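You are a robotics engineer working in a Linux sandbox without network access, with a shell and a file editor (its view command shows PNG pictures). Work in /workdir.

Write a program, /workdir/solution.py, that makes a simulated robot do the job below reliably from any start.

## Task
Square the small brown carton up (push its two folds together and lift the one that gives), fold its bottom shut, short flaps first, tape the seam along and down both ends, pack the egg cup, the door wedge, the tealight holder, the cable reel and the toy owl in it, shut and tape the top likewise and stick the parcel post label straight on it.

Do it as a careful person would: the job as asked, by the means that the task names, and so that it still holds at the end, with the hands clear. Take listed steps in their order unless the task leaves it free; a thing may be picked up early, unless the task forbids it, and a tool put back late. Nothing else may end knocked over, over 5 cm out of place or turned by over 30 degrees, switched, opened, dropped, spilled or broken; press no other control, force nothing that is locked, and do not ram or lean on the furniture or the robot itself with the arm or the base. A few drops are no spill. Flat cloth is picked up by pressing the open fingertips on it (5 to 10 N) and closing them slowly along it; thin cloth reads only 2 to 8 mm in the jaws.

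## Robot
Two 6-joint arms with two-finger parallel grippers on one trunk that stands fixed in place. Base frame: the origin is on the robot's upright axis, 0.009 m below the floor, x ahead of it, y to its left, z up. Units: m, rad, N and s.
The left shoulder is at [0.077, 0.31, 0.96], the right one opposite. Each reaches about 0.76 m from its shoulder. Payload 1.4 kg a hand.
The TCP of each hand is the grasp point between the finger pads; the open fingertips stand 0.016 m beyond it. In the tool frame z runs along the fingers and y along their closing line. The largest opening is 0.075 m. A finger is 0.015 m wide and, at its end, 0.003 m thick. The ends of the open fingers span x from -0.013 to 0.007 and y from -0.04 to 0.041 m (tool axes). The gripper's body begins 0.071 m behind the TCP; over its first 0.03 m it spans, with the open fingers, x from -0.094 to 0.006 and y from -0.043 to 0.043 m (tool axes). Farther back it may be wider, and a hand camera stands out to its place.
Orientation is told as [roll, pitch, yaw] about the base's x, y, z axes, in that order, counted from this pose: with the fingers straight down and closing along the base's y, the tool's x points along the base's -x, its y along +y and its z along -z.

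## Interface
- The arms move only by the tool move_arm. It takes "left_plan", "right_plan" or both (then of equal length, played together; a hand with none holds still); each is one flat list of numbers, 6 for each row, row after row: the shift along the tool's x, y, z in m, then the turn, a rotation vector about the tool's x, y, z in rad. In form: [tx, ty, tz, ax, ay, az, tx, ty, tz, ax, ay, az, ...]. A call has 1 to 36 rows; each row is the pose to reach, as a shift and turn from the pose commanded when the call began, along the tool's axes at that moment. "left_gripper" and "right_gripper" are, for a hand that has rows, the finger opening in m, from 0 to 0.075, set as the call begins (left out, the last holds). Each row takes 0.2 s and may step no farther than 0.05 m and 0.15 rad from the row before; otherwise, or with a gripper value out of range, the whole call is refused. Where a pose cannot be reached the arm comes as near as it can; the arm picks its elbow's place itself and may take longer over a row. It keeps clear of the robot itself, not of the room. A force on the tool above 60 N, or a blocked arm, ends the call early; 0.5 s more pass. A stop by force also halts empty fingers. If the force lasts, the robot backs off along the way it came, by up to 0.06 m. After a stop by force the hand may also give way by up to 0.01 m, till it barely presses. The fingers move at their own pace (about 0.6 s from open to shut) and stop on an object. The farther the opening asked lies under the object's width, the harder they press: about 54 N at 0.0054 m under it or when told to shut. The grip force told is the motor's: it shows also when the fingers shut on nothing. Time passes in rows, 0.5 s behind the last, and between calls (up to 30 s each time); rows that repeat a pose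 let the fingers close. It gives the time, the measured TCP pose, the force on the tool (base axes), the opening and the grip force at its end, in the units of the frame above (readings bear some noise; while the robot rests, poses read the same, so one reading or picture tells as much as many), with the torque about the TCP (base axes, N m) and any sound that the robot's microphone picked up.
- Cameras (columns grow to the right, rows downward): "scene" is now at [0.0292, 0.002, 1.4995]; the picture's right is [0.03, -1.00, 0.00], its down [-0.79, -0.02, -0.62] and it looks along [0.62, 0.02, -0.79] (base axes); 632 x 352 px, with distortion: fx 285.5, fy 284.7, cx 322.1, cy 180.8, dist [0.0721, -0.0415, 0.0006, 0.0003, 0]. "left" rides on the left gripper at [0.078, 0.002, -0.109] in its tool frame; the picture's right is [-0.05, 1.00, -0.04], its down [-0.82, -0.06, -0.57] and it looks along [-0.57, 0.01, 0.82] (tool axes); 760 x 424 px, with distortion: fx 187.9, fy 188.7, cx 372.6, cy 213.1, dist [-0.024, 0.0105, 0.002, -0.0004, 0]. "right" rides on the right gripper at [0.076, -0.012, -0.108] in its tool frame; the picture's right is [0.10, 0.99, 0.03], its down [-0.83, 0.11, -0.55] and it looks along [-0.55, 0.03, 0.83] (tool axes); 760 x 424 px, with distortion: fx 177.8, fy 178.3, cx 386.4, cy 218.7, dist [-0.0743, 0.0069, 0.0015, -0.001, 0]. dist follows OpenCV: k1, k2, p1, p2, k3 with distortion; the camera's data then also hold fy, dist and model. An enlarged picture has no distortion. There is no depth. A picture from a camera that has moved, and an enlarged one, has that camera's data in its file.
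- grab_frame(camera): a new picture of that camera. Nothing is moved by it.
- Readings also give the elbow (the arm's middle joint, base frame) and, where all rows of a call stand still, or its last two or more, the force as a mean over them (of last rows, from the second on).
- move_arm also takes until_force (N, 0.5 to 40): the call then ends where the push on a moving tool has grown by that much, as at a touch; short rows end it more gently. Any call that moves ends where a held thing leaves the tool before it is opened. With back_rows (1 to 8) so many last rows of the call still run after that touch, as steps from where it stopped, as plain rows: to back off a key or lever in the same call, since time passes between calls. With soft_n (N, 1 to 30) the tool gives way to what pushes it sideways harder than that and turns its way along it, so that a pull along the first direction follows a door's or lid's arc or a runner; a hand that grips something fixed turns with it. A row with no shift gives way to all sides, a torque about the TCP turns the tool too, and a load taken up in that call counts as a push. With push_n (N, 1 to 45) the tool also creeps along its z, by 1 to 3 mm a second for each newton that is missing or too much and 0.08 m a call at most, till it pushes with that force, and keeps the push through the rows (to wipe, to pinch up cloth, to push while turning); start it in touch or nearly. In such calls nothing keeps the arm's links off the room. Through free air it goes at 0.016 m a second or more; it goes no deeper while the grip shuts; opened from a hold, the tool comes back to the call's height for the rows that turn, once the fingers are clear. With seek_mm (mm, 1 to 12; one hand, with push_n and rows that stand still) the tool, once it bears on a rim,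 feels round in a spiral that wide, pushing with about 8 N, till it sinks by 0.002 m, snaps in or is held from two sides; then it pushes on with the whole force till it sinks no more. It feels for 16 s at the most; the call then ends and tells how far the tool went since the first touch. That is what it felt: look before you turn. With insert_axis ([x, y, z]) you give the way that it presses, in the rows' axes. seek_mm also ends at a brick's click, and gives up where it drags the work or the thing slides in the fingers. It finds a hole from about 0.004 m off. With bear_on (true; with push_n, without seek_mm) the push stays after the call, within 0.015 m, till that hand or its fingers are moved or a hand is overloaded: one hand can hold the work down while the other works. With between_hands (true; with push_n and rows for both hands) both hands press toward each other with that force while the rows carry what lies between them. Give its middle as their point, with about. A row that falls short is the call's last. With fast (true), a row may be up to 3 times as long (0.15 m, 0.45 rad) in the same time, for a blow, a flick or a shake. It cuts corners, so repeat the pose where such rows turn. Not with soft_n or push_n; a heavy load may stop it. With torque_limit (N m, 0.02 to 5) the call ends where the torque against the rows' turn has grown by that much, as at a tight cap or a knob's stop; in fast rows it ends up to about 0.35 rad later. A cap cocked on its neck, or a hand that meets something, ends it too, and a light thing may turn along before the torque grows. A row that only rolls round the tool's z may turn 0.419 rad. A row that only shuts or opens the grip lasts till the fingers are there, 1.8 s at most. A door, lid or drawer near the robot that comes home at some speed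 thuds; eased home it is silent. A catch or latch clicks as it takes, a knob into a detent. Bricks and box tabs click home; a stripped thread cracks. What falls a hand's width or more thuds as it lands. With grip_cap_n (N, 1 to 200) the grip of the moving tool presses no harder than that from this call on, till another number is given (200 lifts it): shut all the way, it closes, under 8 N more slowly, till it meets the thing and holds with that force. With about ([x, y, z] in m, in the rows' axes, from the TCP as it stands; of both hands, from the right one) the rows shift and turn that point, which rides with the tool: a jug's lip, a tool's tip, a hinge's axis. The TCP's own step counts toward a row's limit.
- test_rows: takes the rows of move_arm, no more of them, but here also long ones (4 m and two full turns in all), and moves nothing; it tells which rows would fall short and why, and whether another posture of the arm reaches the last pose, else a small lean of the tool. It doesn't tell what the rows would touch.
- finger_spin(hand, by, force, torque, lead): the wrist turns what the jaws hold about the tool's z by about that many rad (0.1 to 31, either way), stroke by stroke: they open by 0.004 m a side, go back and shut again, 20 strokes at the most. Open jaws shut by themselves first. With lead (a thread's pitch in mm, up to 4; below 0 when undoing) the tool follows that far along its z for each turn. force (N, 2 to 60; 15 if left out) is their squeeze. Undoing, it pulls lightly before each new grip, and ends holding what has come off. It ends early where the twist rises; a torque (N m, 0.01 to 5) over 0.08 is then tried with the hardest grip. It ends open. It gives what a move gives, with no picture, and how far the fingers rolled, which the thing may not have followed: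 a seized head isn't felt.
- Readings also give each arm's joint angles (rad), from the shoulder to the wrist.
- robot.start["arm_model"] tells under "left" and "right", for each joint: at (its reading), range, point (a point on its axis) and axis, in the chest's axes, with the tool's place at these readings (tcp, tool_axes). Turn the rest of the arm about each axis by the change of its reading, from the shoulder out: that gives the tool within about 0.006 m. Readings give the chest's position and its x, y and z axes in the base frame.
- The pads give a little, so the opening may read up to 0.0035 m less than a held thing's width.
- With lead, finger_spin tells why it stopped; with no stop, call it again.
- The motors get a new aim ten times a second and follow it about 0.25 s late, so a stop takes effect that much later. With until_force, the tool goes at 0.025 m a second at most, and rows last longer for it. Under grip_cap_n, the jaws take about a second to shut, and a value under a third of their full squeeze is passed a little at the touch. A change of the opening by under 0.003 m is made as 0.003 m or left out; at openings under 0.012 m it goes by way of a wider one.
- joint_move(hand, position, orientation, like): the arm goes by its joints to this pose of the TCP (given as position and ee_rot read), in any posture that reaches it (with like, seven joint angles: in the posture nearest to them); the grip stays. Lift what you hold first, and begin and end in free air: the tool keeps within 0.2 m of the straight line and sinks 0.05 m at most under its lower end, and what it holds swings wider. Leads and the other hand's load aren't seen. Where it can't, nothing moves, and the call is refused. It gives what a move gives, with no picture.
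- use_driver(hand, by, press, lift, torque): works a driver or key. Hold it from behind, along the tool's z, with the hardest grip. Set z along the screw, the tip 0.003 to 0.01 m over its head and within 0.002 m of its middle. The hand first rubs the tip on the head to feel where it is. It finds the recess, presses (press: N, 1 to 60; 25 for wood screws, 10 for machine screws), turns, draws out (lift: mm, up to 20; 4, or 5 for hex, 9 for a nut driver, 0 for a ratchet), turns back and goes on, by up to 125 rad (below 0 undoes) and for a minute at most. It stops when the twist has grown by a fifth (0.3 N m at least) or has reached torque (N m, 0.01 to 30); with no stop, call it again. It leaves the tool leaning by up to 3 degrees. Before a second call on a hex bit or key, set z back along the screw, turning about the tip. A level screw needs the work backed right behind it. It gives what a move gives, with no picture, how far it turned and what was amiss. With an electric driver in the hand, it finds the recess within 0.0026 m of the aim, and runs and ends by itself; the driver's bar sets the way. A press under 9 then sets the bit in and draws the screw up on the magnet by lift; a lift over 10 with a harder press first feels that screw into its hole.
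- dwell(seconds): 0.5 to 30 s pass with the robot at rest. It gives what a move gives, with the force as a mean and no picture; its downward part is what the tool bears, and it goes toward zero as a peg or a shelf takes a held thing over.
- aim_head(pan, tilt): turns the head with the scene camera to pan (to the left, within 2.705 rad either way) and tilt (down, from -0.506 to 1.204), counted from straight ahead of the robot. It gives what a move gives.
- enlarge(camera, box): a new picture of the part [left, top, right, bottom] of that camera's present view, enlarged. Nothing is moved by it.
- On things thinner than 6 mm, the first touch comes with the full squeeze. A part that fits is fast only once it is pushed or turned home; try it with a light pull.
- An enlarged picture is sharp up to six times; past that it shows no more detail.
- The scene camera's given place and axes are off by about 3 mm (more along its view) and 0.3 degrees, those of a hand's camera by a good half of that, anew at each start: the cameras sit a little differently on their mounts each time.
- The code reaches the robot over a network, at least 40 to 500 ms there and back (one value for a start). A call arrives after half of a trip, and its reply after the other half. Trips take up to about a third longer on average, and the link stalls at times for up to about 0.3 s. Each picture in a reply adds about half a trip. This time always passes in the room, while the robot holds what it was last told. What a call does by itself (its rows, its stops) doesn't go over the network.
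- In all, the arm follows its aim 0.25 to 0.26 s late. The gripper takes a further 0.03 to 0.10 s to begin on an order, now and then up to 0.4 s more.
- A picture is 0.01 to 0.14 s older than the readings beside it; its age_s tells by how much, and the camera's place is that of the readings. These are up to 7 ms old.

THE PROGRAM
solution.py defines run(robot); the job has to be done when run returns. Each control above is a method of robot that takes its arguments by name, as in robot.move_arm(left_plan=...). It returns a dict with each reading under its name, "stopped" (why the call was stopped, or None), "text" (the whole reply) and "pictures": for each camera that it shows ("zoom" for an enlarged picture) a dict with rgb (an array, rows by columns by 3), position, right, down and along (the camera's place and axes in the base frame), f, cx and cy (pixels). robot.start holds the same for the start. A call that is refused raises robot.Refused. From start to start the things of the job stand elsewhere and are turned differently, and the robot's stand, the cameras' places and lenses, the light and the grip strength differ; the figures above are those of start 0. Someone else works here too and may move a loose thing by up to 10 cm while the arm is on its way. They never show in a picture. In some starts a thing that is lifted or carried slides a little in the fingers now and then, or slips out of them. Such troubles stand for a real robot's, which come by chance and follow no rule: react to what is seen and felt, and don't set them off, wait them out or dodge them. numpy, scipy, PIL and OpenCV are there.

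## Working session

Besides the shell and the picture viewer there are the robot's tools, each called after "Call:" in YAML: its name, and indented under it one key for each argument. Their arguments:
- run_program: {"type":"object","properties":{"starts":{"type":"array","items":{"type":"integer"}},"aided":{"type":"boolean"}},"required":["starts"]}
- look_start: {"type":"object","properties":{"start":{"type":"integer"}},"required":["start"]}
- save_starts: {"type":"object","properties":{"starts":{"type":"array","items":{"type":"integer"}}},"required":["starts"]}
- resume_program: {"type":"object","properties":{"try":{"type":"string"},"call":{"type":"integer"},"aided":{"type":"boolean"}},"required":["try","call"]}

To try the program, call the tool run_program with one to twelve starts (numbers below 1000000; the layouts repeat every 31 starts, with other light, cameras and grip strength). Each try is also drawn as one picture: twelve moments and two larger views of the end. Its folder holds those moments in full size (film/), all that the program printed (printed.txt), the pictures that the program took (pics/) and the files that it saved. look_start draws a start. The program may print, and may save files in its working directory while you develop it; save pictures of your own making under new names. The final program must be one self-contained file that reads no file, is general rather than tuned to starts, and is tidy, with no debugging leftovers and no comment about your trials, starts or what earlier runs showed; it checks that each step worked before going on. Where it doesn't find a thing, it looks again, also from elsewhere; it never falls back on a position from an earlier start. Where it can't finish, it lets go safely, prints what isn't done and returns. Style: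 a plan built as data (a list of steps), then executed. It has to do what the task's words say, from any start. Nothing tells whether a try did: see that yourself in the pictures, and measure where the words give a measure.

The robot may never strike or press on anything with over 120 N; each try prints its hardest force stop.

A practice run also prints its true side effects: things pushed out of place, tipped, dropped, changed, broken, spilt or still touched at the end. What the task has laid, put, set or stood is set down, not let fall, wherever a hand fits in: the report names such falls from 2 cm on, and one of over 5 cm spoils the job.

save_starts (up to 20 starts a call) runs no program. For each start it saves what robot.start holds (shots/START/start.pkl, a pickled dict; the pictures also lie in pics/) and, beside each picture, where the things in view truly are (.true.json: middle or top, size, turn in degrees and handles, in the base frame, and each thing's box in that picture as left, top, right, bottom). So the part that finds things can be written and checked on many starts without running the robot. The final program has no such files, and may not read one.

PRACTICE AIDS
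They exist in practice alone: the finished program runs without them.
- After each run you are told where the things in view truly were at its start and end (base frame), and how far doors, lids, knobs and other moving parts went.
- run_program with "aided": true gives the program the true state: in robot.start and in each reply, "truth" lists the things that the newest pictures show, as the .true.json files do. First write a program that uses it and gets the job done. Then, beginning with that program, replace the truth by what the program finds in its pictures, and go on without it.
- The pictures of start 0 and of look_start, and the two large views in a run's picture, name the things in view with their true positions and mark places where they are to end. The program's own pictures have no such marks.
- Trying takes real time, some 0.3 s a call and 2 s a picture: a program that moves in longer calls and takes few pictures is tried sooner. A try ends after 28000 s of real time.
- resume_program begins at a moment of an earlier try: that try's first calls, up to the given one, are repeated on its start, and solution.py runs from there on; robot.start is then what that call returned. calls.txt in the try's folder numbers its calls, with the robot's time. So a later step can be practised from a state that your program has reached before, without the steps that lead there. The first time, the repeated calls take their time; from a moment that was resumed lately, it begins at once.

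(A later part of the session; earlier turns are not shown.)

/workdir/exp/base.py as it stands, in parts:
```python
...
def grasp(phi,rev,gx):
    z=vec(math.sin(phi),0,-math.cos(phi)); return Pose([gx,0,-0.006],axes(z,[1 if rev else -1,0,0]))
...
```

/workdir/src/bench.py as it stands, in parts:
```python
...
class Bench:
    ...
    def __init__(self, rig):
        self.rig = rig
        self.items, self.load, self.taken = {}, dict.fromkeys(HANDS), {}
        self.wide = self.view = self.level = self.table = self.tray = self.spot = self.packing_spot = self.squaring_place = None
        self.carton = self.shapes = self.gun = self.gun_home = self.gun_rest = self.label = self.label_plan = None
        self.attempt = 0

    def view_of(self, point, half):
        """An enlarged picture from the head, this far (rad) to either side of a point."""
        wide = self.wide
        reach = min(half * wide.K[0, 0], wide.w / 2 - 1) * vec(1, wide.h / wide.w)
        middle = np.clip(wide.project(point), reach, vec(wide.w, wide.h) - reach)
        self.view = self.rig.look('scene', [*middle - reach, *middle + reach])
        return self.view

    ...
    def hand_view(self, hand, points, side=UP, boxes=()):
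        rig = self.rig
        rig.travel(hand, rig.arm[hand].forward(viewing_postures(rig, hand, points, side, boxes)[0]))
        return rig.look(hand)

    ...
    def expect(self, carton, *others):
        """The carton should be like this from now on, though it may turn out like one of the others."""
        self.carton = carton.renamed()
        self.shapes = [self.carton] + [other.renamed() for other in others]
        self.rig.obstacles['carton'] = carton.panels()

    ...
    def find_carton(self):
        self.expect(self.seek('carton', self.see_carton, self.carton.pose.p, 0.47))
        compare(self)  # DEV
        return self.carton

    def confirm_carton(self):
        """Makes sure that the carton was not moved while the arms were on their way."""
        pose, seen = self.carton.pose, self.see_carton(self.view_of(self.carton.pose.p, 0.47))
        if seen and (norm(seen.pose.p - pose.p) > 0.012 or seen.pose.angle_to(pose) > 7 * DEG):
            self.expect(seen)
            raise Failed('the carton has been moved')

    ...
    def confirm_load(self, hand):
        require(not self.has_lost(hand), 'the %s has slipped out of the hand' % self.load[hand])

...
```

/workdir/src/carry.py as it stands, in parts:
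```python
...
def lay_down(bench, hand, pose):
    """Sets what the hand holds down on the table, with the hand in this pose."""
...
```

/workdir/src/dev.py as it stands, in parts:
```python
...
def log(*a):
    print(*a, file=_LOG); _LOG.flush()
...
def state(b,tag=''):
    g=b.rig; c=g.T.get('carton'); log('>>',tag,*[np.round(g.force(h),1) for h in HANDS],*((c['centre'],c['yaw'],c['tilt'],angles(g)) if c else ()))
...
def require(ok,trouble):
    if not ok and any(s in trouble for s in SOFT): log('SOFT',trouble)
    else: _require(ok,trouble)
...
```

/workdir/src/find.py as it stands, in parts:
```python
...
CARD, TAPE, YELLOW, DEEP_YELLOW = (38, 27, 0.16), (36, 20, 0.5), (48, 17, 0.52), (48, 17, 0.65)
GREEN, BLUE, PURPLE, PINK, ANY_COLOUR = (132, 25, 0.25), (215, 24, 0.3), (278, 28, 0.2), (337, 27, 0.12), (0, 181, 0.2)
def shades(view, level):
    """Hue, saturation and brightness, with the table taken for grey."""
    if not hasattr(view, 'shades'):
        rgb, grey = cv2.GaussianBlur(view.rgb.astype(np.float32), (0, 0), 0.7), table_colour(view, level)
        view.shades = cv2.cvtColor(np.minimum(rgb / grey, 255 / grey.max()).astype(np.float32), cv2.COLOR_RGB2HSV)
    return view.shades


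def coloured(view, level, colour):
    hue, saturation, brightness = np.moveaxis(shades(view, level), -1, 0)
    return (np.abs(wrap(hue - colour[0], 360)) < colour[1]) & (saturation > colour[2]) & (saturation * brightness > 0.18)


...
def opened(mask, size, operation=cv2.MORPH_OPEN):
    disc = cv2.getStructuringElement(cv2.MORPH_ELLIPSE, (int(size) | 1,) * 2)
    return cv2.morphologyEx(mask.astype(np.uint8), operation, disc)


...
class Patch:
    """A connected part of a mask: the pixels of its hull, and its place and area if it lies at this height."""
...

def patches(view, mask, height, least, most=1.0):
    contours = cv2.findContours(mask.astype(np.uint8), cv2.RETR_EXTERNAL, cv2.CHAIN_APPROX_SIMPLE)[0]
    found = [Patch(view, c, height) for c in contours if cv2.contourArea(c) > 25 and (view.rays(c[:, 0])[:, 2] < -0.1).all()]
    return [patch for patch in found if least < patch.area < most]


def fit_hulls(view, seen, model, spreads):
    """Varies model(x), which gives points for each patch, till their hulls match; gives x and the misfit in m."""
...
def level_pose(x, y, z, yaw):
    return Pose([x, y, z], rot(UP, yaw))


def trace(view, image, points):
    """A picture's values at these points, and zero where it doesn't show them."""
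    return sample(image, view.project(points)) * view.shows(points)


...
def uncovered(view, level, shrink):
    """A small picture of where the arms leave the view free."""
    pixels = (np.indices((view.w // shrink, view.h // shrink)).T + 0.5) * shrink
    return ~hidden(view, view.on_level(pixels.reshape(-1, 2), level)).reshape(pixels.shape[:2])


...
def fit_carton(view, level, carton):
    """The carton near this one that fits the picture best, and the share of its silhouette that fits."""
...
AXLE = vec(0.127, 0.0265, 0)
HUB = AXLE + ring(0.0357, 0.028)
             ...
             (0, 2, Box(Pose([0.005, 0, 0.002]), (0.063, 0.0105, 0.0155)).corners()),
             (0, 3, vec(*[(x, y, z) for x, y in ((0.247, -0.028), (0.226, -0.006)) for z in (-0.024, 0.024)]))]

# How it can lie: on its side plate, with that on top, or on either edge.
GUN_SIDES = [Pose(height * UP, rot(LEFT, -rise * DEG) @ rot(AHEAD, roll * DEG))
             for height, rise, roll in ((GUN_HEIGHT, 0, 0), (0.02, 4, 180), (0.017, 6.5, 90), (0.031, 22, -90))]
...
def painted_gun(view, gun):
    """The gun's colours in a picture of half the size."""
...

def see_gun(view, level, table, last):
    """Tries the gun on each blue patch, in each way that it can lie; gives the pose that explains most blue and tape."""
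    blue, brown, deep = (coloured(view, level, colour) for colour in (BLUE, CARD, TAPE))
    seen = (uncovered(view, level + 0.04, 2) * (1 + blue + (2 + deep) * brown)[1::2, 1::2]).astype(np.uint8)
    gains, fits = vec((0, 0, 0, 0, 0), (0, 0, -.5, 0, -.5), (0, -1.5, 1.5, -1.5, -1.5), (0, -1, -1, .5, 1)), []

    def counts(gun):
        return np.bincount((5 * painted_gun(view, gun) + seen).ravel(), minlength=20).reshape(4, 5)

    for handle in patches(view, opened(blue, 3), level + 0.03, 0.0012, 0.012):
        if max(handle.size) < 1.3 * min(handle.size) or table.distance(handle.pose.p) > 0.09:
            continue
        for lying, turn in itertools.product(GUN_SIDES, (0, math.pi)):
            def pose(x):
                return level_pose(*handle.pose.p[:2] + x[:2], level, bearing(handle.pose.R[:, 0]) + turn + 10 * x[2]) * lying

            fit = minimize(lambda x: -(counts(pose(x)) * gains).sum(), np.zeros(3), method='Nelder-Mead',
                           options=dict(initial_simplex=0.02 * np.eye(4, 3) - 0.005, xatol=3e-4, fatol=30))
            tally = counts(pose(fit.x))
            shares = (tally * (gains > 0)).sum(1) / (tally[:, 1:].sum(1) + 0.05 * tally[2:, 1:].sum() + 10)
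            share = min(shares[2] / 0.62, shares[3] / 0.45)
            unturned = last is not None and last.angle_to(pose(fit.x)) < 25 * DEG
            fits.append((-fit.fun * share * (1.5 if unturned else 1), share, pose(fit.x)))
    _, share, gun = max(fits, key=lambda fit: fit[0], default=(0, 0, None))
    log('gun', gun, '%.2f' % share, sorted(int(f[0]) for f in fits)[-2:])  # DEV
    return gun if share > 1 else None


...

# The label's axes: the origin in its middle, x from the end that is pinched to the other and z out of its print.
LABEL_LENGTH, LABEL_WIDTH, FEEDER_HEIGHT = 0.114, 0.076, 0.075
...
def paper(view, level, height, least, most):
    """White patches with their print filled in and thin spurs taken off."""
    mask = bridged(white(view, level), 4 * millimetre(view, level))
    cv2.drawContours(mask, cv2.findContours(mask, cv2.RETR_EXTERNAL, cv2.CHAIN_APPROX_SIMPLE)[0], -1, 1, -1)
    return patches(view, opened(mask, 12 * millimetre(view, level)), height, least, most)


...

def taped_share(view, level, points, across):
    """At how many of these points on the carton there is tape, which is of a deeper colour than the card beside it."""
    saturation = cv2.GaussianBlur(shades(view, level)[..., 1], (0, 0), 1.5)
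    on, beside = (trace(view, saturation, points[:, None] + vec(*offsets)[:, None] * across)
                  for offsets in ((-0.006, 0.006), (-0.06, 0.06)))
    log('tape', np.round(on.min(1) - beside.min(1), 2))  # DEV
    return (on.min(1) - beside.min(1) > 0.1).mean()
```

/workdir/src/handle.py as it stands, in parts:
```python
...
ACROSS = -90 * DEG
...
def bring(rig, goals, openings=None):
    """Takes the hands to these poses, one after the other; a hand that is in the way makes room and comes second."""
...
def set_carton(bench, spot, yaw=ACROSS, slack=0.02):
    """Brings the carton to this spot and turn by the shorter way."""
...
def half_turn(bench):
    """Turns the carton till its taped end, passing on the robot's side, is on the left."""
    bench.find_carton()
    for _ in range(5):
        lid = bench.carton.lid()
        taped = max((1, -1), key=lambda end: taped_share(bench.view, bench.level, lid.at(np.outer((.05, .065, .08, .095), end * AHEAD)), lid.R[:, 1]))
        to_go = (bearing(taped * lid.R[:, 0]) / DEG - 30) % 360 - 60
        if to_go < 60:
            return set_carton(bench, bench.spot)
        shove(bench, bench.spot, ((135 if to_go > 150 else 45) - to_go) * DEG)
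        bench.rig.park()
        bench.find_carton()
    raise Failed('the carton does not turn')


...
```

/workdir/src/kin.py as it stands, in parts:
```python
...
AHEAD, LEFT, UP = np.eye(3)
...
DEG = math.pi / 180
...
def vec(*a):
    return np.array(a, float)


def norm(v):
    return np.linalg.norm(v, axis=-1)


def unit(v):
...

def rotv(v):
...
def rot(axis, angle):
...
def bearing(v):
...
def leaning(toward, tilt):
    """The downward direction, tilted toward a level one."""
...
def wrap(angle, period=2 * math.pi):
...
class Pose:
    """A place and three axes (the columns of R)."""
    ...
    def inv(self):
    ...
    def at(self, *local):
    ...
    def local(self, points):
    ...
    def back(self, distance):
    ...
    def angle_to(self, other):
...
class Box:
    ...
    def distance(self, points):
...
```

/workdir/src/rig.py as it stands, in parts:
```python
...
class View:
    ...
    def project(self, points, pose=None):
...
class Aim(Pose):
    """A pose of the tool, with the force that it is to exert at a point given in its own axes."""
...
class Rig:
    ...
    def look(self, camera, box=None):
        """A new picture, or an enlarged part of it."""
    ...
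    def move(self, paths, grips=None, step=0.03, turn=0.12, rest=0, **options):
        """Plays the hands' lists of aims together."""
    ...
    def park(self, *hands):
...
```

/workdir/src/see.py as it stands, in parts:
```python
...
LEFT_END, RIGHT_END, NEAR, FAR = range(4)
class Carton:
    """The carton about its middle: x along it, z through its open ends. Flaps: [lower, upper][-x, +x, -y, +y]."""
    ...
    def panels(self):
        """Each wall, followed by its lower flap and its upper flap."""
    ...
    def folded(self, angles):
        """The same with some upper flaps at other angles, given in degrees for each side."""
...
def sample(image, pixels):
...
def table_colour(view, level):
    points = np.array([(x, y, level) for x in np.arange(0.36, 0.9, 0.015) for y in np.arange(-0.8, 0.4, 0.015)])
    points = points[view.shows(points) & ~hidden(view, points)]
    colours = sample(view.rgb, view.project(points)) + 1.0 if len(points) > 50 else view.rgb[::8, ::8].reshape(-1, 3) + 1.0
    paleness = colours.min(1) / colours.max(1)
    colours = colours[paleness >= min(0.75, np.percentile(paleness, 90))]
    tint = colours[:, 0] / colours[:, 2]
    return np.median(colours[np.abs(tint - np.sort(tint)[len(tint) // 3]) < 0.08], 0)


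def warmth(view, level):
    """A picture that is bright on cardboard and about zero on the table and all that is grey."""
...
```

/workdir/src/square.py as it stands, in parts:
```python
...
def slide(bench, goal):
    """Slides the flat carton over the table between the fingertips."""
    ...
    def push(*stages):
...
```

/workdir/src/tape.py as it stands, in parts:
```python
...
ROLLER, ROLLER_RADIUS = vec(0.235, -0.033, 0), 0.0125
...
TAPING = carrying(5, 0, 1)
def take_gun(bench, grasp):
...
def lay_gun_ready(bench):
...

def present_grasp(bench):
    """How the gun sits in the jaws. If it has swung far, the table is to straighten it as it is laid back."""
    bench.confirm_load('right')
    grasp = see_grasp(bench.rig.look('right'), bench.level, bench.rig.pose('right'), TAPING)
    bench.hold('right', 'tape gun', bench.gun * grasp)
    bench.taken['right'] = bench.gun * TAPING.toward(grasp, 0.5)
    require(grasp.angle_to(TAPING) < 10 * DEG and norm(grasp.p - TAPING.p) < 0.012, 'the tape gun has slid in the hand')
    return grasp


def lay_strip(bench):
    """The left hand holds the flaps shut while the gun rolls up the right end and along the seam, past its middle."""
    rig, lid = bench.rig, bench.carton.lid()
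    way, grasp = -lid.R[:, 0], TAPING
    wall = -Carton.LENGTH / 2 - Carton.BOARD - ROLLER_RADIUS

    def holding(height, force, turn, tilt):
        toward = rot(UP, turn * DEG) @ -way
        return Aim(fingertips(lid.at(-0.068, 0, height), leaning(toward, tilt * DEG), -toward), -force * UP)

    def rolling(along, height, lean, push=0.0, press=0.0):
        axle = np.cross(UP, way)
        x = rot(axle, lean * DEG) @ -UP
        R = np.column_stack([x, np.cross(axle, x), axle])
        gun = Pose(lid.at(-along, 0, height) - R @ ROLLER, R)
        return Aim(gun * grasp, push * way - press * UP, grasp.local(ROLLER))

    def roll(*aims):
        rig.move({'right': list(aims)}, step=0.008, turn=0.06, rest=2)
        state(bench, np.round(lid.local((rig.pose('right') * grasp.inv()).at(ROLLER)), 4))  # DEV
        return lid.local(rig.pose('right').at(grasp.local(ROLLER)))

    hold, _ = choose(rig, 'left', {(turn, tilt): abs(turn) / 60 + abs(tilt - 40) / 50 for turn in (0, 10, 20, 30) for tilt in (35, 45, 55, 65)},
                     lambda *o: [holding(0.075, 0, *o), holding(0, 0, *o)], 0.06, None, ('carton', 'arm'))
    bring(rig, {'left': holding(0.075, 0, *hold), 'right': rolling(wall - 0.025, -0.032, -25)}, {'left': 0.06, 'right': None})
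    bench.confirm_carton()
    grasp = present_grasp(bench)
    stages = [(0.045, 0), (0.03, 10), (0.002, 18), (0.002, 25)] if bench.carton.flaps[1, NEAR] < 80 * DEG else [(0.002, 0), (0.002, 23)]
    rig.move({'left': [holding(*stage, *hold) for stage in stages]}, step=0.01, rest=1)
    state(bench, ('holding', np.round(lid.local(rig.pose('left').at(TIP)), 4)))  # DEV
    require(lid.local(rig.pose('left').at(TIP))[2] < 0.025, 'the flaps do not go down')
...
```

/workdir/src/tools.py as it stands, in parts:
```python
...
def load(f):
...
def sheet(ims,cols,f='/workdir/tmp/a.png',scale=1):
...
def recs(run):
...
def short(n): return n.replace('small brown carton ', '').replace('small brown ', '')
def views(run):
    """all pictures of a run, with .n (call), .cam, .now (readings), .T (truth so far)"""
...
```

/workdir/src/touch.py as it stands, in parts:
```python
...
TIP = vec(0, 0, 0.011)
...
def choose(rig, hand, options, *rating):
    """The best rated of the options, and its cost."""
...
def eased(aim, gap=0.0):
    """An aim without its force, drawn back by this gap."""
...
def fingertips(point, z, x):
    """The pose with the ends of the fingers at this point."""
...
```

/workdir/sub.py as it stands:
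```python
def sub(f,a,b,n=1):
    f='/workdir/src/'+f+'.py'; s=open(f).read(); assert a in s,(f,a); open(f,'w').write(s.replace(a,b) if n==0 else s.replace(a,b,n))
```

```bash
cd /workdir && cat > tmp/c.py <<'E'
import sys; sys.path.insert(0,'/workdir/src')
from tools import *
import find; find.log=print
from tape import *
H={o['name']:o for o in pickle.load(open('tmp/hov.pkl','rb'))}; ims=[]
for k in ('s7:221','s7:351','s5:730','s0:293'):
    o=H[k]; v=o['h']; m=opened(coloured(v,o['level'],BLUE),3); print(table_colour(v,o['level']), shades(v,o['level'])[40,400], v.rgb[40,400])
    im=v.rgb.copy(); im[m>0]=(0,255,255); ims.append(im)
sheet(ims,4,scale=.55)
E
python3 tmp/c.py; sed -n '/^def uncovered/,/^def /p' src/find.py
```

```text
[144. 138. 130.] [213.4105   0.5889   0.6226] [37 58 81]
[131. 127. 118.] [215.0323   0.583    0.6191] [34 52 73]
[146. 138. 139.] [215.9862   0.6025   0.6876] [40 61 96]
[ 93. 107. 108.] [211.9697   0.6509   0.8502] [27 58 90]
def uncovered(view, level, shrink):
    """A small picture of where the arms leave the view free."""
    pixels = (np.indices((view.w // shrink, view.h // shrink)).T + 0.5) * shrink
    return ~hidden(view, view.on_level(pixels.reshape(-1, 2), level)).reshape(pixels.shape[:2])


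def card_votes(view, level, others, shrink):
```

View /workdir/tmp/a.png

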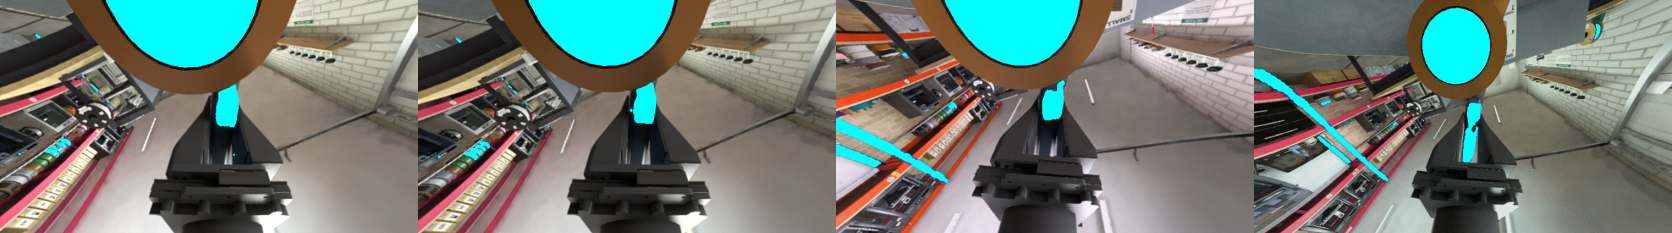

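```bash
cd /workdir && cat > tmp/e.py <<'E'
from sub import sub
s=open('src/find.py').read()
a=s.index('def see_gun('); b=s.index("# The label's axes")
s=s[:a]+'''def gun_tally(view, level):
    """A function that counts, for a pose of the gun, the pixels by the colour that they should have and the one that they have."""
    blue, brown, deep = (coloured(view, level, colour) for colour in (BLUE, CARD, TAPE))
    seen = (uncovered(view, level + 0.04, 2) * (1 + blue + (2 + deep) * brown)[1::2, 1::2]).astype(np.uint8)
    return lambda gun: np.bincount((5 * painted_gun(view, gun) + seen).ravel(), minlength=20).reshape(4, 5)


def climb(gain, start):
    """Varies three lengths from this start till the gain is greatest."""
    return minimize(lambda x: -gain(x), start, method='Nelder-Mead',
                    options=dict(initial_simplex=start + 0.02 * np.eye(4, 3) - 0.005, xatol=2e-4, fatol=20)).x


def see_gun(view, level, table, last):
    """Tries the gun on each blue patch, in each way that it can lie; gives the pose that explains most blue and tape."""
    tally, fits = gun_tally(view, level), []
    for handle in patches(view, opened(coloured(view, level, BLUE), 3), level + 0.03, 0.0012, 0.012):
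        if max(handle.size) < 1.3 * min(handle.size) or table.distance(handle.pose.p) > 0.09:
            continue
        for lying, turn in itertools.product(GUN_SIDES, (0, math.pi)):
            def pose(x):
                return level_pose(*handle.pose.p[:2] + x[:2], level, bearing(handle.pose.R[:, 0]) + turn + 10 * x[2]) * lying

            gun = pose(climb(lambda x: (tally(pose(x)) * GUN_GAINS).sum(), np.zeros(3)))
            counts = tally(gun)
            shares = (counts * (GUN_GAINS > 0)).sum(1) / (counts[:, 1:].sum(1) + 0.05 * counts[2:, 1:].sum() + 10)
            share = min(shares[2] / 0.62, shares[3] / 0.45)
            unturned = last is not None and last.angle_to(gun) < 25 * DEG
            fits.append(((counts * GUN_GAINS).sum() * share * (1.5 if unturned else 1), share, gun))
    _, share, gun = max(fits, key=lambda fit: fit[0], default=(0, 0, None))
    log('gun', gun, '%.2f' % share, sorted(int(f[0]) for f in fits)[-2:])  # DEV
    return gun if share > 1 else None


def see_grasp(close, far, level, hand, grasp):
    """What has become of this grasp if the gun has slid in the jaws, from the hand's own camera and one farther off."""
    tallies = (1.0, gun_tally(close, level)), (0.1, gun_tally(far, level))

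    def slid(x):
        return grasp * Pose([x[0], 0, x[1]], rot(LEFT, 10 * x[2]))

    def gain(x):
        return sum(weight * (tally(hand * slid(x).inv()) * GUN_GAINS).sum() for weight, tally in tallies)

    starts = sorted(itertools.product(np.arange(-0.1, 0.015, 0.02), (0, -0.012), np.arange(-0.03, 0.11, 0.015)), key=gain)[-4:]
    x = max((climb(gain, start) for start in starts), key=gain)
    log('grasp', np.round(x * vec(1000, 1000, 573), 1), int(gain(x)))  # DEV
    return slid(x)


'''+s[b:]
open('src/find.py','w').write(s)
sub('find','''             (0, 3, vec(*[(x, y, z) for x, y in ((0.247, -0.028), (0.226, -0.006)) for z in (-0.024, 0.024)]))]
''','''             *[(0, 3, vec(*[(x, y, z) for x, y in ribbon for z in (-0.024, 0.024)]))
               for ribbon in (((0.247, -0.028), (0.226, -0.006)), ((0.226, -0.042), (0.171, 0.056)))]]

# What a pixel of each colour (none, steel, blue, tape) gains where it is seen hidden, plain, blue, card brown or tape brown.
GUN_GAINS = vec((0, 0, 0, 0, 0), (0, 0, -.5, 0, -.5), (0, -1.5, 1.5, -1.5, -1.5), (0, -1, -1, .5, 1))
''')
E
cp src/find.py old/find_064.py; PYTHONPATH=. python3 tmp/e.py; grep -n "def ring" -A3 src/*.py; cat > tmp/c.py <<'E'
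import sys; sys.path.insert(0,'/workdir/src')
from tools import *
import find
from tape import *
t=time.time()
for o in pickle.load(open('tmp/hov.pkl','rb')):
    find.log=lambda *a: print(o['name'],*a[1:],'old',*np.array(o['old'].split('[')[1].split(']')[0].split())[[0,2,4] if len(o['old'].split('[')[1].split(']')[0].split())==6 else [0,1,2]],end=' | ')
    see_grasp(o['h'],o['s'],o['level'],o['hand'],TAPING)
print(time.time()-t)
E
python3 tmp/c.py | tr -s ' '
```

```text
src/find.py:78:def ring(radius, z, count=24):
src/find.py-79-    return np.array([radius * heading(a) + z * UP for a in np.arange(count) * 2 * math.pi / count])
src/find.py-80-
src/find.py-81-
s3:301 [-20.5 -34.1 -28.3] 44984 old -2.3 -0.1 4.4 | s3:325 [-59.8 -19.4 -7.6] 41913 old -1.3 -0.2 4.8 | s3:349 [-56.4 -8.1 -4.8] 39655 old -1.8 -0.2 3.2 | s3:413 [ -3. -11.2 -4.5] 14320 old -1.8 -0.2 3.1 | s3:445 [ -3.4 -15.4 -8.6] 14431 old -2.5 0.2 2.9 | s6:342 [ -1.2 -10.9 -6.5] 13089 old -0.4 -0.2 2. | s6:402 [ -0.7 -11.3 -5.1] 13466 old 0.3 -0.4 3.5 | s6:424 [ 0. -11.9 -4.8] 13390 old 0.9 -0.4 4.1 | s6:764 [ -0.5 -11.3 -4.3] 12730 old 0.3 -0.4 4.5 | s1:215 [ -0.4 -14.2 -4.7] 10036 old 0.4 -2.5 2.9 | s1:279 [ 0.1 -17.9 -7.1] 10285 old 0.6 -2.8 2.9 | s1:608 [ -1.2 -12.3 -3.6] 10328 old -0.7 -1.9 2.7 | s1:678 [ -0.3 -10.7 -3.5] 10541 old 0.5 -2. 2.5 | s8:224 [ 1.9 -23.5 -12. ] 10628 old 2.9 -0.9 4.2 | s8:256 [ 1.7 -18.1 -9.8] 11273 old 3.5 -0.7 3.4 | s8:316 [ 2.1 -17. -9.7] 11527 old 3.5 -0.7 2.8 | s0:226 [-1. -5.3 -3.6] 12868 old -0.7 -0.3 0.2 | s0:293 [ 4.9 -37.9 2. ] 8008 old 22.2 63.2 -11.3 | s0:369 [ -3.9 -15. -4.9] 11098 old -2. -0.6 5.1 | s0:409 [ -0.7 -10.8 -5.3] 12016 old -0.2 -0.6 1.7 | s10:209 [ 2.3 -16. -11.3] 13656 old 1.8 -0.7 0.9 | s10:242 [ 1.8 -14.2 -10.9] 12858 old 1.6 -0.4 0.1 | s10:305 [ 2.4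 -19.1 -13. ] 13248 old 1.6 -0.6 1.7 | s10:618 [ 1.6 -18.2 -11.6] 14092 old 1.1 -1. 1.8 | s10:688 [ 1.3 -12.7 -11. ] 15367 old 0.8 -0.2 -0.7 | s11:205 [ -0.7 -11.3 -5.7] 11328 old -1.1 -0. 2.3 | s11:269 [ -3.5 -21.6 -13.1] 12663 old -2.8 -0. 2.5 | s11:653 [ -1. -18.8 -9.4] 13795 old -0.5 -0.2 3.8 | s11:716 [ -2.8 -14.1 -7.2] 13932 old -1.5 -0.1 3. | s14:229 [ -2. -16.7 -11.5] 15284 old -1.5 -0.2 0.5 | s14:293 [ 0.9 -20.1 -12.2] 14994 old 0.8 -0.3 1.5 | s14:631 [-1.5 -8.5 -5. ] 14246 old -0.8 -0.1 1.2 | s14:694 [ -1.8 -10.3 -6.6] 15056 old -1.1 -0. 0.8 | s16:361 [ 0.5 -10.9 -6.7] 13210 old -0.6 -0.3 0.7 | s16:425 [-1.7 -6.3 -4.8] 14209 old -2.1 -0.2 -0.3 | s2:225 [ 1.8 -19.5 -9.2] 12149 old 1.3 -0.4 4.9 | s2:259 [ -1.2 -19.6 -8.4] 12844 old -0.5 -0.3 5.2 | s5:249 [ -1.1 -21. -15.5] 7975 old -3.4 0.6 0.8 | s5:313 [-5. -8.7 -9.1] 9221 old -1.9 0.1 -0.1 | s5:665 [-2.8 -0.4 -4.4] 11074 old -0.7 0.2 -1. | s5:730 [-5.2 -2.8 -6.1] 10473 old 126.2 -141.3 -159.5 | s7:221 [-1.6 -5.2 -5.1] 12426 old 66. -130.3 403. | s7:258 [-1.3 -6.6 -6.8] 12791 old 60.8 -129.9 406. | s7:295 [ -2.7 -36.3 4.3] 3355 old -4.5 -6.4 37. | s7:351 [ -1. -11.8 -6.9] 11752 old 0.1 -0.3 2. | s7:470 [ -3.4 -16.4 -10.8] 11743 old 46.5 77.7 186.8 | s8:211 [-112.8 -30.4 -0.1] 2297 old 112.5 90.5 -12.2 | 22.214888334274292
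```

```bash
cd /workdir && cat > tmp/e.py <<'E'
s=open('src/find.py').read()
a=s.index('def see_grasp('); b=s.index("# The label's axes")
s=s[:a]+'''def see_grasp(close, far, level, hand, grasp):
    """What has become of this grasp: the head sees whether the gun has slid far in the jaws, the hand's camera a small slide."""
    def slid(x):
        return grasp * Pose([x[0], 0, x[1]], rotv([sum(x[3:4]), 10 * x[2], sum(x[4:])]))

    def gain(x):
        return (tally(hand * slid(x).inv()) * GUN_GAINS).sum()

    tally = gun_tally(far, level)
    x = climb(gain, max(itertools.product(np.arange(-0.1, 0.015, 0.01), (0, -0.012), np.arange(-0.03, 0.11, 0.01)), key=gain))
    log('grasp', np.round(x * vec(1000, 1000, 573), 1), '%.3f' % norm(slid(x).local(AXLE) - grasp.local(AXLE)))  # DEV
    blues = outlines(opened(coloured(close, level, BLUE), 3))
    if blues and norm(slid(x).local(AXLE) - grasp.local(AXLE)) < 0.025:
        close.arms = np.zeros((0, 3)), np.zeros(0)
        x, _ = fit_hulls(close, [Patch(close, max(blues, key=cv2.contourArea), level)],
                         lambda x: [(hand * slid(x).inv()).at(HUB)], vec(.01, .005, .05, .02, .02))
        log('fine', np.round(x[:3] * vec(1000, 1000, 573), 1), '%.4f' % _)  # DEV
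    return slid(x)


'''+s[b:]
open('src/find.py','w').write(s)
from sub import sub
sub('find','''def patches(view, mask, height, least, most=1.0):
    contours = cv2.findContours(mask.astype(np.uint8), cv2.RETR_EXTERNAL, cv2.CHAIN_APPROX_SIMPLE)[0]
    found = [Patch(view, c, height) for c in contours if''','''def outlines(mask):
    return cv2.findContours(mask.astype(np.uint8), cv2.RETR_EXTERNAL, cv2.CHAIN_APPROX_SIMPLE)[0]


def patches(view, mask, height, least, most=1.0):
    found = [Patch(view, c, height) for c in outlines(mask) if''')
sub('find','cv2.drawContours(mask, cv2.findContours(mask, cv2.RETR_EXTERNAL, cv2.CHAIN_APPROX_SIMPLE)[0], -1, 1, -1)','cv2.drawContours(mask, outlines(mask), -1, 1, -1)')
E
PYTHONPATH=. python3 tmp/e.py; grep -n findContours src/*.py | cut -c1-120; cat > tmp/c.py <<'E'
import sys; sys.path.insert(0,'/workdir/src')
from tools import *
import find
from tape import *
for o in pickle.load(open('tmp/hov.pkl','rb')):
    L=[]; find.log=lambda *a: L.append(a)
    see_grasp(o['h'],o['s'],o['level'],o['hand'],TAPING)
    old=np.array(o['old'].split('[')[1].split(']')[0].split(),float)[[0,2,4]]
    if len(L)<2 or np.abs(L[1][1]-old).max()>.7 or float(L[0][2])>.015: print(o['name'],*L[0][1:],*L[-1][1:],old)
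E
python3 tmp/c.py | tr -s ' '
```

```text
src/find.py:54:    return cv2.findContours(mask.astype(np.uint8), cv2.RETR_EXTERNAL, cv2.CHAIN_APPROX_SIMPLE)[0]
s3:325 [-3. -1.3 3.9] 0.008 [ 16.3 46.7 -20.2] 0.0004 [-1.3 -0.2 4.8]
s3:349 [-3.7 -2.9 1.2] 0.006 [-5.7 50.1 -5.5] 0.0004 [-1.8 -0.2 3.2]
s0:293 [ -1.3 -31.6 6.7] 0.041 [ -1.3 -31.6 6.7] 0.041 [ 22.2 63.2 -11.3]
s5:730 [-2.9 -0.8 -0.6] 0.003 [-3. 0.6 -1. ] 0.0101 [ 126.2 -141.3 -159.5]
s7:221 [-4.5 4.9 -0.9] 0.008 [-1. -0. -0.2] 0.0100 [ 66. -130.3 403. ]
s7:258 [-3.8 9.2 1.4] 0.008 [-0.8 -0.1 -1.2] 0.0100 [ 60.8 -129.9 406. ]
s7:295 [-4.7 2.3 17.3] 0.024 [-4.7 -6.4 37.1] 0.0006 [-4.5 -6.4 37. ]
s7:470 [-7.6 2.5 -0. ] 0.008 [-1.9 -0.1 1.7] 0.0100 [ 46.5 77.7 186.8]
s8:211 [-104.1 -40.5 -3.5] 0.110 [-104.1 -40.5 -3.5] 0.110 [112.5 90.5 -12.2]
```

```bash
cd /workdir && cat > tmp/c.py <<'E'
import sys; sys.path.insert(0,'/workdir/src')
from tools import *
def ends(r):
    T={short(t['name']):t for t in r.get('truth',[])}
    w=[vec(*T[k]['centre']) for k in ('left wall','right wall') if k in T]
    return min(w,key=lambda p:p[1]) if w else np.full(3,np.nan)
for d in sorted(glob.glob('runs/06[34]_*')):
    run=d[5:]; rs=recs(run); n=0; o=[]
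    for l in open(d+'/log.txt'):
        if l.startswith('#'): n=int(l.split()[0][1:])
        if l.startswith(">> ('holding"):
            a=ends([r for r in rs[:n-1] if r['name']=='move_arm'][-1]); o.append('/'.join('%.0f'%(1000*(ends(rs[n-1+k])-a)[0]) for k in (0,1,3)))
    print(run,*o)
E
python3 tmp/c.py; sed -n '/^def card_votes/,/^def see_level/p' src/find.py
```

```text
063_start1 -1/-1/-1 -17/-17/-17 0/0/0 0/0/0
063_start8 2/2/3 0/-1/-1 -2/-2/-2
064_start0 -2/-2/-2 6/6/7 -1/-2/-1
064_start10 1/2/2 -3/-3/-4 -1/-1/-1 0/0/0 0/0/0
064_start11 0/0/0 -13/-13/-13 0/0/0 0/0/0
064_start14 -1/-1/-1 -4/-4/-4 0/0/0 0/0/0
064_start16 -2/-2/-2 -8/-8/-8
064_start2 -3/-2/-1 6/7/8
064_start5 0/0/0 -16/-16/-16 0/0/0
064_start7 0/0/0
064_start8
064_start9
def card_votes(view, level, others, shrink):
    """A small picture: 1 on cardboard, -1 on the table and 0 where the arms, these boxes or bright things are."""
    size = (view.w // shrink, view.h // shrink)
    votes = np.where(coloured(view, level, CARD), 1, (coloured(view, level, ANY_COLOUR) | white(view, level)) - 1)
    votes = cv2.resize(votes[:size[1] * shrink].astype(np.float32), size, interpolation=cv2.INTER_AREA)
    return votes * uncovered(view, level, shrink) * (1 - silhouette(view, others, shrink))


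def search_carton(view, level, votes, shrink, carton, turns):
    """Slides the carton's silhouette over the picture at each turn; gives the carton that covers most cardboard."""
    found, rim = [], len(votes) // 2
    for turn in turns:
        pose = carton.pose.turned(UP, turn * DEG)
        for _ in range(2):
            scores = cv2.matchTemplate(np.pad(votes, rim, constant_values=-0.2), silhouette(view, carton.at(pose).panels(), shrink), cv2.TM_CCORR)
            _, score, _, shift = cv2.minMaxLoc(scores)
            pose = Pose(view.on_level(view.project(pose.p) + shrink * (vec(*shift) - rim), pose.p[2]), pose.R)
        found.append((score * (1 - abs(turn) / 3000), turn, pose))
    return carton.at(max(found)[2])


def fit_carton(view, level, carton):
    """The carton near this one that fits the picture best, and the share of its silhouette that fits."""
    def model(x):
        pose = Pose(carton.pose.p + vec(*x[:2], 0), rotv(x[2:5]) @ carton.pose.R)
        return Carton(pose, carton.corner + x[5], carton.flaps + x[6:].reshape(2, 4))

    loose = np.r_[1.5, np.abs(carton.flaps.ravel() - 90 * DEG) > 0.1] * (carton.corner > 5 * DEG)
    x, share = fit_outline([view], level, lambda x: model(x).panels(), np.r_[.02, .02, .01, .01, .15, 0.1 * loose + 0.001],
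                           (0.07, 0.04, 0.02, 0.01, 0.005))
    return model(x), share


def see_carton(view, level, others, shapes):
    """The carton in whichever of these shapes fits best; the first is tried where it is before all are sought."""
    votes = card_votes(view, level, others, 4)

    def fitted(shape):
        carton, share = fit_carton(view, level, shape)
        inside = silhouette(view, carton.panels(), 4)
        around = cv2.dilate(inside, np.ones((15, 15))) - inside
        wrong = (inside * (votes < -0.6)).sum() + (around * opened(votes > 0.6, 5)).sum()
        cover = 1 - wrong / max(1, (inside * (votes != 0)).sum())
        log('carton', carton.pose.p, 'yaw %.1f corner %.1f' % (bearing(carton.pose.R[:, 0]) / DEG, carton.corner / DEG), np.round(carton.flaps / DEG).ravel(), 'share %.2f cover %.2f' % (share, cover), 'off', np.round((carton.pose.p - shapes[0].pose.p) * 1000))  # DEV
        return min(share / 0.35, (cover + 0.15 * share - 0.76) / 0.2), carton

    best = fitted(shapes[0])
    if best[0] < 1.25:
        sought = [fitted(search_carton(view, level, votes, 4, shape, range(-90, 90, 10))) for shape in shapes]
        best = max([best] + sought, key=lambda fit: fit[0])
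    return best[1] if best[0] > 1 else None


def flat_carton(x, y, level, yaw):
    along = heading(yaw)
    return Carton(Pose([x, y, level + 0.0061], np.column_stack([along, -UP, np.cross(UP, along)])))


def see_level(view, carton, level):
```

```bash
cd /workdir && cat > tmp/e.py <<'E'
from sub import sub
s=open('src/tape.py').read()
a=s.index('def present_grasp(')
s=s[:a]+'''def present_grasp(bench):
    """How the gun sits in the jaws. If it has swung far, the table is to straighten it as it is laid back."""
    bench.confirm_load('right')
    hand = bench.rig.pose('right')
    grasp = see_grasp(bench.rig.look('right'), bench.view_of(hand.at(0.13, 0, 0), 0.42), bench.level, hand, TAPING)
    bench.hold('right', 'tape gun', bench.gun * grasp)
    bench.taken['right'] = bench.gun * Pose(grasp.p, TAPING.toward(grasp, 0.4).R)
    require(grasp.angle_to(TAPING) < 10 * DEG and norm(grasp.p - TAPING.p) < 0.018, 'the tape gun has slid in the hand')
    return grasp


def holding_shut(lid, height, force, turn, tilt):
    """The left hand with a fingertip on each long flap."""
    toward = rot(UP, turn * DEG) @ lid.R[:, 0]
    return Aim(fingertips(lid.at(-0.068, 0, height), leaning(toward, tilt * DEG), -toward), -force * UP)


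def rolling(lid, grasp, along, height, lean, push=0.0, press=0.0):
    """The right hand with the roller's axle at this place over the seam. The wrist's play draws it aside as it presses."""
    way, across = -lid.R[:, 0], lid.R[:, 1]
    x = rot(-across, lean * DEG) @ -UP
    R = np.column_stack([x, np.cross(x, across), -across])
    gun = Pose(lid.at(along, 0.003 + press / 1000, height) - R @ ROLLER, R)
    return Aim(gun * grasp, push * way - press * UP, grasp.local(ROLLER))


def press_shut(bench, hold):
    """Presses the flaps down and sees where that leaves the carton."""
    rig, carton, lid = bench.rig, bench.carton, bench.carton.lid()
    stages = [(0.045, 0), (0.03, 10), (0.002, 18), (0.002, 25)] if carton.flaps[1, NEAR] < 80 * DEG else [(0.002, 0), (0.002, 23)]
    rig.move({'left': [holding_shut(lid, *stage, *hold) for stage in stages]}, step=0.01, rest=1)
    state(bench, ('holding', np.round(lid.local(rig.pose('left').at(TIP)), 4)))  # DEV
    require(lid.local(rig.pose('left').at(TIP))[2] < 0.025, 'the flaps do not go down')
    shut = carton.folded(dict.fromkeys(range(4), 90))
    seen, share = fit_carton(bench.view_of(shut.pose.p, 0.42), bench.level, shut)
    log('held', np.round(lid.local(seen.lid().at([(-.11, 0, 0), (.11, 0, 0)])).ravel() * 1000), '%.2f' % share)  # DEV
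    bench.expect(shut.at(seen.pose) if share > 0.4 else shut, carton)


def lay_strip(bench):
    """The left hand holds the flaps shut while the gun rolls up the right end and along the seam, past its middle."""
    rig, lid = bench.rig, bench.carton.lid()
    wall, corner = Carton.LENGTH / 2 + Carton.BOARD + ROLLER_RADIUS, 0.103
    hold, _ = choose(rig, 'left', {(turn, tilt): abs(turn) / 60 + abs(tilt - 40) / 50 for turn in (0, 10, 20, 30) for tilt in (35, 45, 55, 65)},
                     lambda *o: [holding_shut(lid, height, 0, *o) for height in (0.075, 0)], 0.06, None, ('carton', 'arm'))
    bring(rig, {'left': holding_shut(lid, 0.075, 0, *hold), 'right': rolling(lid, TAPING, wall + 0.025, -0.032, -25)}, {'left': 0.06, 'right': None})
    bench.confirm_carton()
    grasp = present_grasp(bench)
    press_shut(bench, hold)
    lid, held = bench.carton.lid(), rig.aim['left']

    def roll(*stages):
        """Gives where the roller gets to. The left hand takes up most of its push."""
        aims = [rolling(lid * Pose(bench.lane * LEFT), grasp, *stage) for stage in stages]
        rig.move({'right': aims, 'left': [Aim(held, held.force - aim.force * (0.65, 0.65, 0)) for aim in aims]}, step=0.008, turn=0.06, rest=2)
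        state(bench, np.round(lid.local((rig.pose('right') * grasp.inv()).at(ROLLER)), 4))  # DEV
        return lid.local(rig.pose('right').at(grasp.local(ROLLER)))

    for stages in ([(wall, -0.034, -25), (wall, -0.034, -25, 5.5)], [(wall, -0.06, -25, 5.5)]):
        lid = lid * Pose(np.clip(roll(*stages)[0] - wall, -0.02, 0.01) * AHEAD)
    roll((wall, -0.006, -25, 5.5), (wall - 0.003, 0.006, -25, 3), (wall - 0.01, 0.02, -20), (corner, 0.016, -10))
    for _ in range(3):
        along, _, height = roll((corner, 0.016, -5), (corner, ROLLER_RADIUS, 0), (corner, ROLLER_RADIUS, 0, 1, 7.5))
        require(height > -0.004, 'the roller has slipped off the edge')
        aside = see_ribbon(bench.view_of(lid.at(corner, 0, 0), 0.2), bench.level, lid * Pose([along, 0, 2 * ROLLER_RADIUS]))
        log('aside %.0f lane %.0f' % (1000 * aside, 1000 * bench.lane))  # DEV
        bench.lane = np.clip(bench.lane - 0.8 * aside, -0.02, 0.02)
        if abs(aside) < 0.006:
            break
    roll((-0.03, ROLLER_RADIUS, 0, 1, 7.5))
    roll((-0.03, 0.03, -5), (-0.01, 0.145, -25))
    rig.move({'left': [eased(held), eased(held, 0.07)]}, step=0.012)


def tape_end(bench):
    """Tapes the right end and its half of the seam, and looks at the strip from the head and the right hand."""
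    rig = bench.rig
    rig.park()
    lay_gun_ready(bench)
    set_carton(bench, bench.spot, ACROSS, 0.035)
    rig.park()
    take_gun(bench, TAPING)
    lay_strip(bench)
    lay_down(bench, 'right', bench.gun_rest * TAPING)
    rig.park()
    carton = bench.find_carton()
    lid = carton.lid()
    require(taped(bench.view, bench.level, lid, np.outer(np.linspace(-0.005, 0.105, 12), AHEAD)).all(), 'the tape has not stuck all along the seam')
    end = vec(*[(Carton.LENGTH / 2 + Carton.BOARD, 0, -z) for z in (0.012, 0.02, 0.028, 0.036)])
    close = bench.hand_view('right', lid.at(np.vstack([end + 0.07 * LEFT, end - 0.07 * LEFT])), unit(lid.R[:, 0] + UP), carton.panels())
    rig.park()
    require(taped(close, bench.level, lid, end).all(), 'the tape has not stuck to the end')
'''
open('src/tape.py','w').write(s)
s=open('src/find.py').read()
a=s.index('def taped_share('); b=s.find('\n\n\ndef ',a); b=len(s) if b<0 else b
s=s[:a]+'''def taped(view, level, lid, points):
    """At which of these points, in the lid's axes, there is tape, which is of a deeper colour than the card on both sides."""
    saturation = cv2.GaussianBlur(shades(view, level)[..., 1], (0, 0), 1.5)
    on, beside = (trace(view, saturation, lid.at(points[:, None] + np.outer((-aside, aside), LEFT))) for aside in (0.007, 0.055))
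    log('tape', np.round(on.max(1) - beside.max(1), 2))  # DEV
    return on.max(1) - beside.max(1) > 0.1


def see_ribbon(view, level, roller):
    """How far along this pose's y the tape runs over the roller's top, by its edge against the roller's dark end."""
    steps = np.arange(-0.05, 0.002, 0.001)
    profile = trace(view, warmth(view, level), roller.at([[(x, y, 0) for x in (-0.003, 0, 0.003, 0.006)] for y in steps])).mean(1)
    return steps[2 + (profile[4:] - profile[:-4]).argmax()] + 0.024
'''+s[b:]
open('src/find.py','w').write(s)
sub('handle','''        taped = max((1, -1), key=lambda end: taped_share(bench.view, bench.level, lid.at(np.outer((.05, .065, .08, .095), end * AHEAD)), lid.R[:, 1]))
        to_go = (bearing(taped * lid.R[:, 0])''','''        end = max((1, -1), key=lambda end: taped(bench.view, bench.level, lid, np.outer((.05, .065, .08, .095), end * AHEAD)).sum())
        to_go = (bearing(end * lid.R[:, 0])''')
sub('bench','        self.attempt = 0\n','        self.attempt, self.lane = 0, 0.0\n')
sub('see','''    colours = sample(view.rgb, view.project(points)) + 1.0 if len(points) > 50 else view.rgb[::8, ::8].reshape(-1, 3) + 1.0
    paleness = colours.min(1) / colours.max(1)
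''','''    for colours in (sample(view.rgb, view.project(points)) if len(points) else view.rgb[0, :1], view.rgb[::8, ::8].reshape(-1, 3)):
        colours = colours + 1.0
        paleness = colours.min(1) / colours.max(1)
        if (paleness > 0.65).sum() > 30:
            break
''')
E
cp src/tape.py old/tape_064.py; PYTHONPATH=. python3 tmp/e.py; cat > tmp/c.py <<'E'
import sys; sys.path.insert(0,'/workdir/src'); sys.path.insert(0,'/workdir/tmp')
from tools import *
import find
from tape import *
from lat import lateral
find.log=lambda *a:0; E=[]
for o in pickle.load(open('tmp/hov.pkl','rb')):
    g=see_grasp(o['h'],o['s'],o['level'],o['hand'],TAPING); gun=o['hand']*g.inv(); c=o['s'].T['carton']
    if o['name'] in('s3:325','s3:349'): print(g, TAPING)
    if c['centre'][2]<.83 or g.angle_to(TAPING)>.15: continue
    rol=gun.at(ROLLER); lid=level_pose(*rol+.0125*UP,wrap(c['yaw']*DEG+math.pi/2,math.pi)-math.pi/2)
    a=see_ribbon(o['s'],o['level'],lid); G=o['s'].T['blue tape gun']; h=vec(*G['handles'][0])
    true=(h+2.5*(G['centre']-h)-rol)@lid.R[:,1]
    print(o['name'],'%.0f %.0f'%(a*1000,true*1000),end=' | ')
E
python3 tmp/c.py; grep -h '^bias' runs/064*/log.txt | tr -d '\n'
```

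```text
s3:301 -7 -8 | [0.0426 0.0000 -0.0059 | -0.1 9.8 179.3] [0.0440 0.0000 -0.0060 | 0.0 5.0 180.0]
s3:325 -8 -9 | [0.0421 0.0000 -0.0060 | -0.1 8.2 179.4] [0.0440 0.0000 -0.0060 | 0.0 5.0 180.0]
s3:349 -8 -8 | s3:413 -8 -9 | s3:445 -7 -8 | s6:342 -8 -8 | s6:402 -10 -13 | s6:424 -12 -15 | s1:215 -6 -4 | s1:279 -6 -3 | s8:224 -15 -7 | s8:256 -13 -3 | s8:316 -12 -3 | s0:226 -7 -6 | s0:293 -12 -6 | s0:369 -11 -11 | s0:409 -11 -11 | s10:209 -6 1 | s10:242 -4 3 | s10:305 -7 1 | s11:205 -10 -8 | s11:269 -10 -6 | s14:229 -10 -7 | s14:293 -12 -7 | s16:361 -14 -6 | s16:425 -12 -6 | s2:225 -18 -17 | s2:259 -18 -16 | s5:249 6 8 | s5:313 1 0 | s7:221 -10 -5 | s7:258 -9 -7 | s7:351 -14 -9 | s7:470 -14 -11 | s8:211 -16 3 | bias [ 3.6  2.6 -3.2]bias [-8.6 -1.6  1.5]bias [-2.4  1.4 -1.3]bias [1.  7.  0.6]bias [ 1.2 -1.1 -3.8]bias [1.  1.7 1.7]bias [ 0.2 -2.4  2.3]bias [ 1.   1.7 -4.6]bias [-6.4  1.  -1.2]bias [  1.3 -10.5   9.5]
```

```bash
cd /workdir && cat > tmp/c.py <<'E'
import sys,re; sys.path.insert(0,'/workdir/src')
from tools import *
import find
from tape import *
for d in sorted(glob.glob('runs/06[234]_*')):
    run=d[5:]; vs=None; n=0; done=0; step=''
    for l in open(d+'/log.txt'):
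        if l.startswith('#'): n=int(l.split()[0][1:])
        if l.startswith('====='): step=l; done=0
        if l.startswith('carton ['): c=[float(x) for x in re.findall(r'-?[\d.]+',l)[:4]]
        if l.startswith('tape [') and 'seam' in step and not done:
            done=1; vs=vs or views(run); lid=Carton(level_pose(*c[:3],c[3]*DEG)).lid(); level=c[2]-(.126 if 'bottom' in step else .0523)
            L=[]; find.log=lambda *a:L.append(a[1])
            taped([v for v in vs if v.cam=='scene' and v.n<=n][-1],level,lid,np.outer(np.linspace(-0.005, 0.105, 12), AHEAD))
            h=[v for v in vs if v.cam=='right' and n-3<=v.n<=n+3]
            if h: taped(h[0],level,lid,vec(*[(.1135,0,-z) for z in (0.012, 0.02, 0.028, 0.036,.044,.052)]))
            print(run[4:].replace('start','s'),n,*[''.join(str(int(np.clip(x*20,0,9))) for x in a) for a in L],end=' | ')
E
python3 tmp/c.py
```

```text
s3 368 555555555555 544444 | s3 430 555555555555 454444 | s6 359 555555566666 543333 | s6 441 555555556656 544454 | s1 232 555555555555 004555 | s1 296 555555555555 444444 | s1 625 555555555555 545544 | s1 695 555555555555 555555 | s8 241 000000000000 000004 | s8 273 000000000046 555554 | s8 333 666666666666 000000 | s0 245 556655556666 555555 | s10 227 000000000000 445999 | s10 260 555555566666 554444 | s10 323 555550355556 555554 | s10 636 000000000036 666555 | s10 706 555555555555 555550 | s11 224 555555555555 555555 | s11 287 555555555555 444444 | s11 672 555555555555 655555 | s11 734 555555555555 555566 | s14 247 555555655556 665555 | s14 311 555555555556 555555 | s14 650 555555555556 666665 | s14 713 555555555556 666655 | s16 379 666666666666 555555 | s16 443 666666666666 554444 | s2 244 000000000000 344430 | s2 277 000000000000 044555 | s5 267 555565555555 655555 | s5 331 555555555555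 055444 | s5 684 555555555555 665555 | s7 369 555655666666 444444 | 
```

```bash
cd /workdir && cat > tmp/c.py <<'E'
import sys,re; sys.path.insert(0,'/workdir/src')
from tools import *
from tape import *
ims=[]
for run,N in (('063_start8',333),('064_start5',331),('063_start1',232)):
    for l in open('runs/%s/log.txt'%run):
        if l.startswith('#%d '%N): break
        if l.startswith('carton ['): c=[float(x) for x in re.findall(r'-?[\d.]+',l)[:4]]
    lid=Carton(level_pose(*c[:3],c[3]*DEG)).lid(); v=[v for v in views(run) if v.cam=='right' and N-3<=v.n<=N+3][0]; im=v.rgb.copy()
    for u in v.project(lid.at([(.1135,y,-z) for z in (0.012,.036) for y in (-.055,0,.055)])): cv2.circle(im,(int(u[0]),int(u[1])),2,(0,255,255),-1)
    ims.append(im)
sheet(ims,3,scale=.7)
E
python3 tmp/c.py
```

```text
(no output)
```

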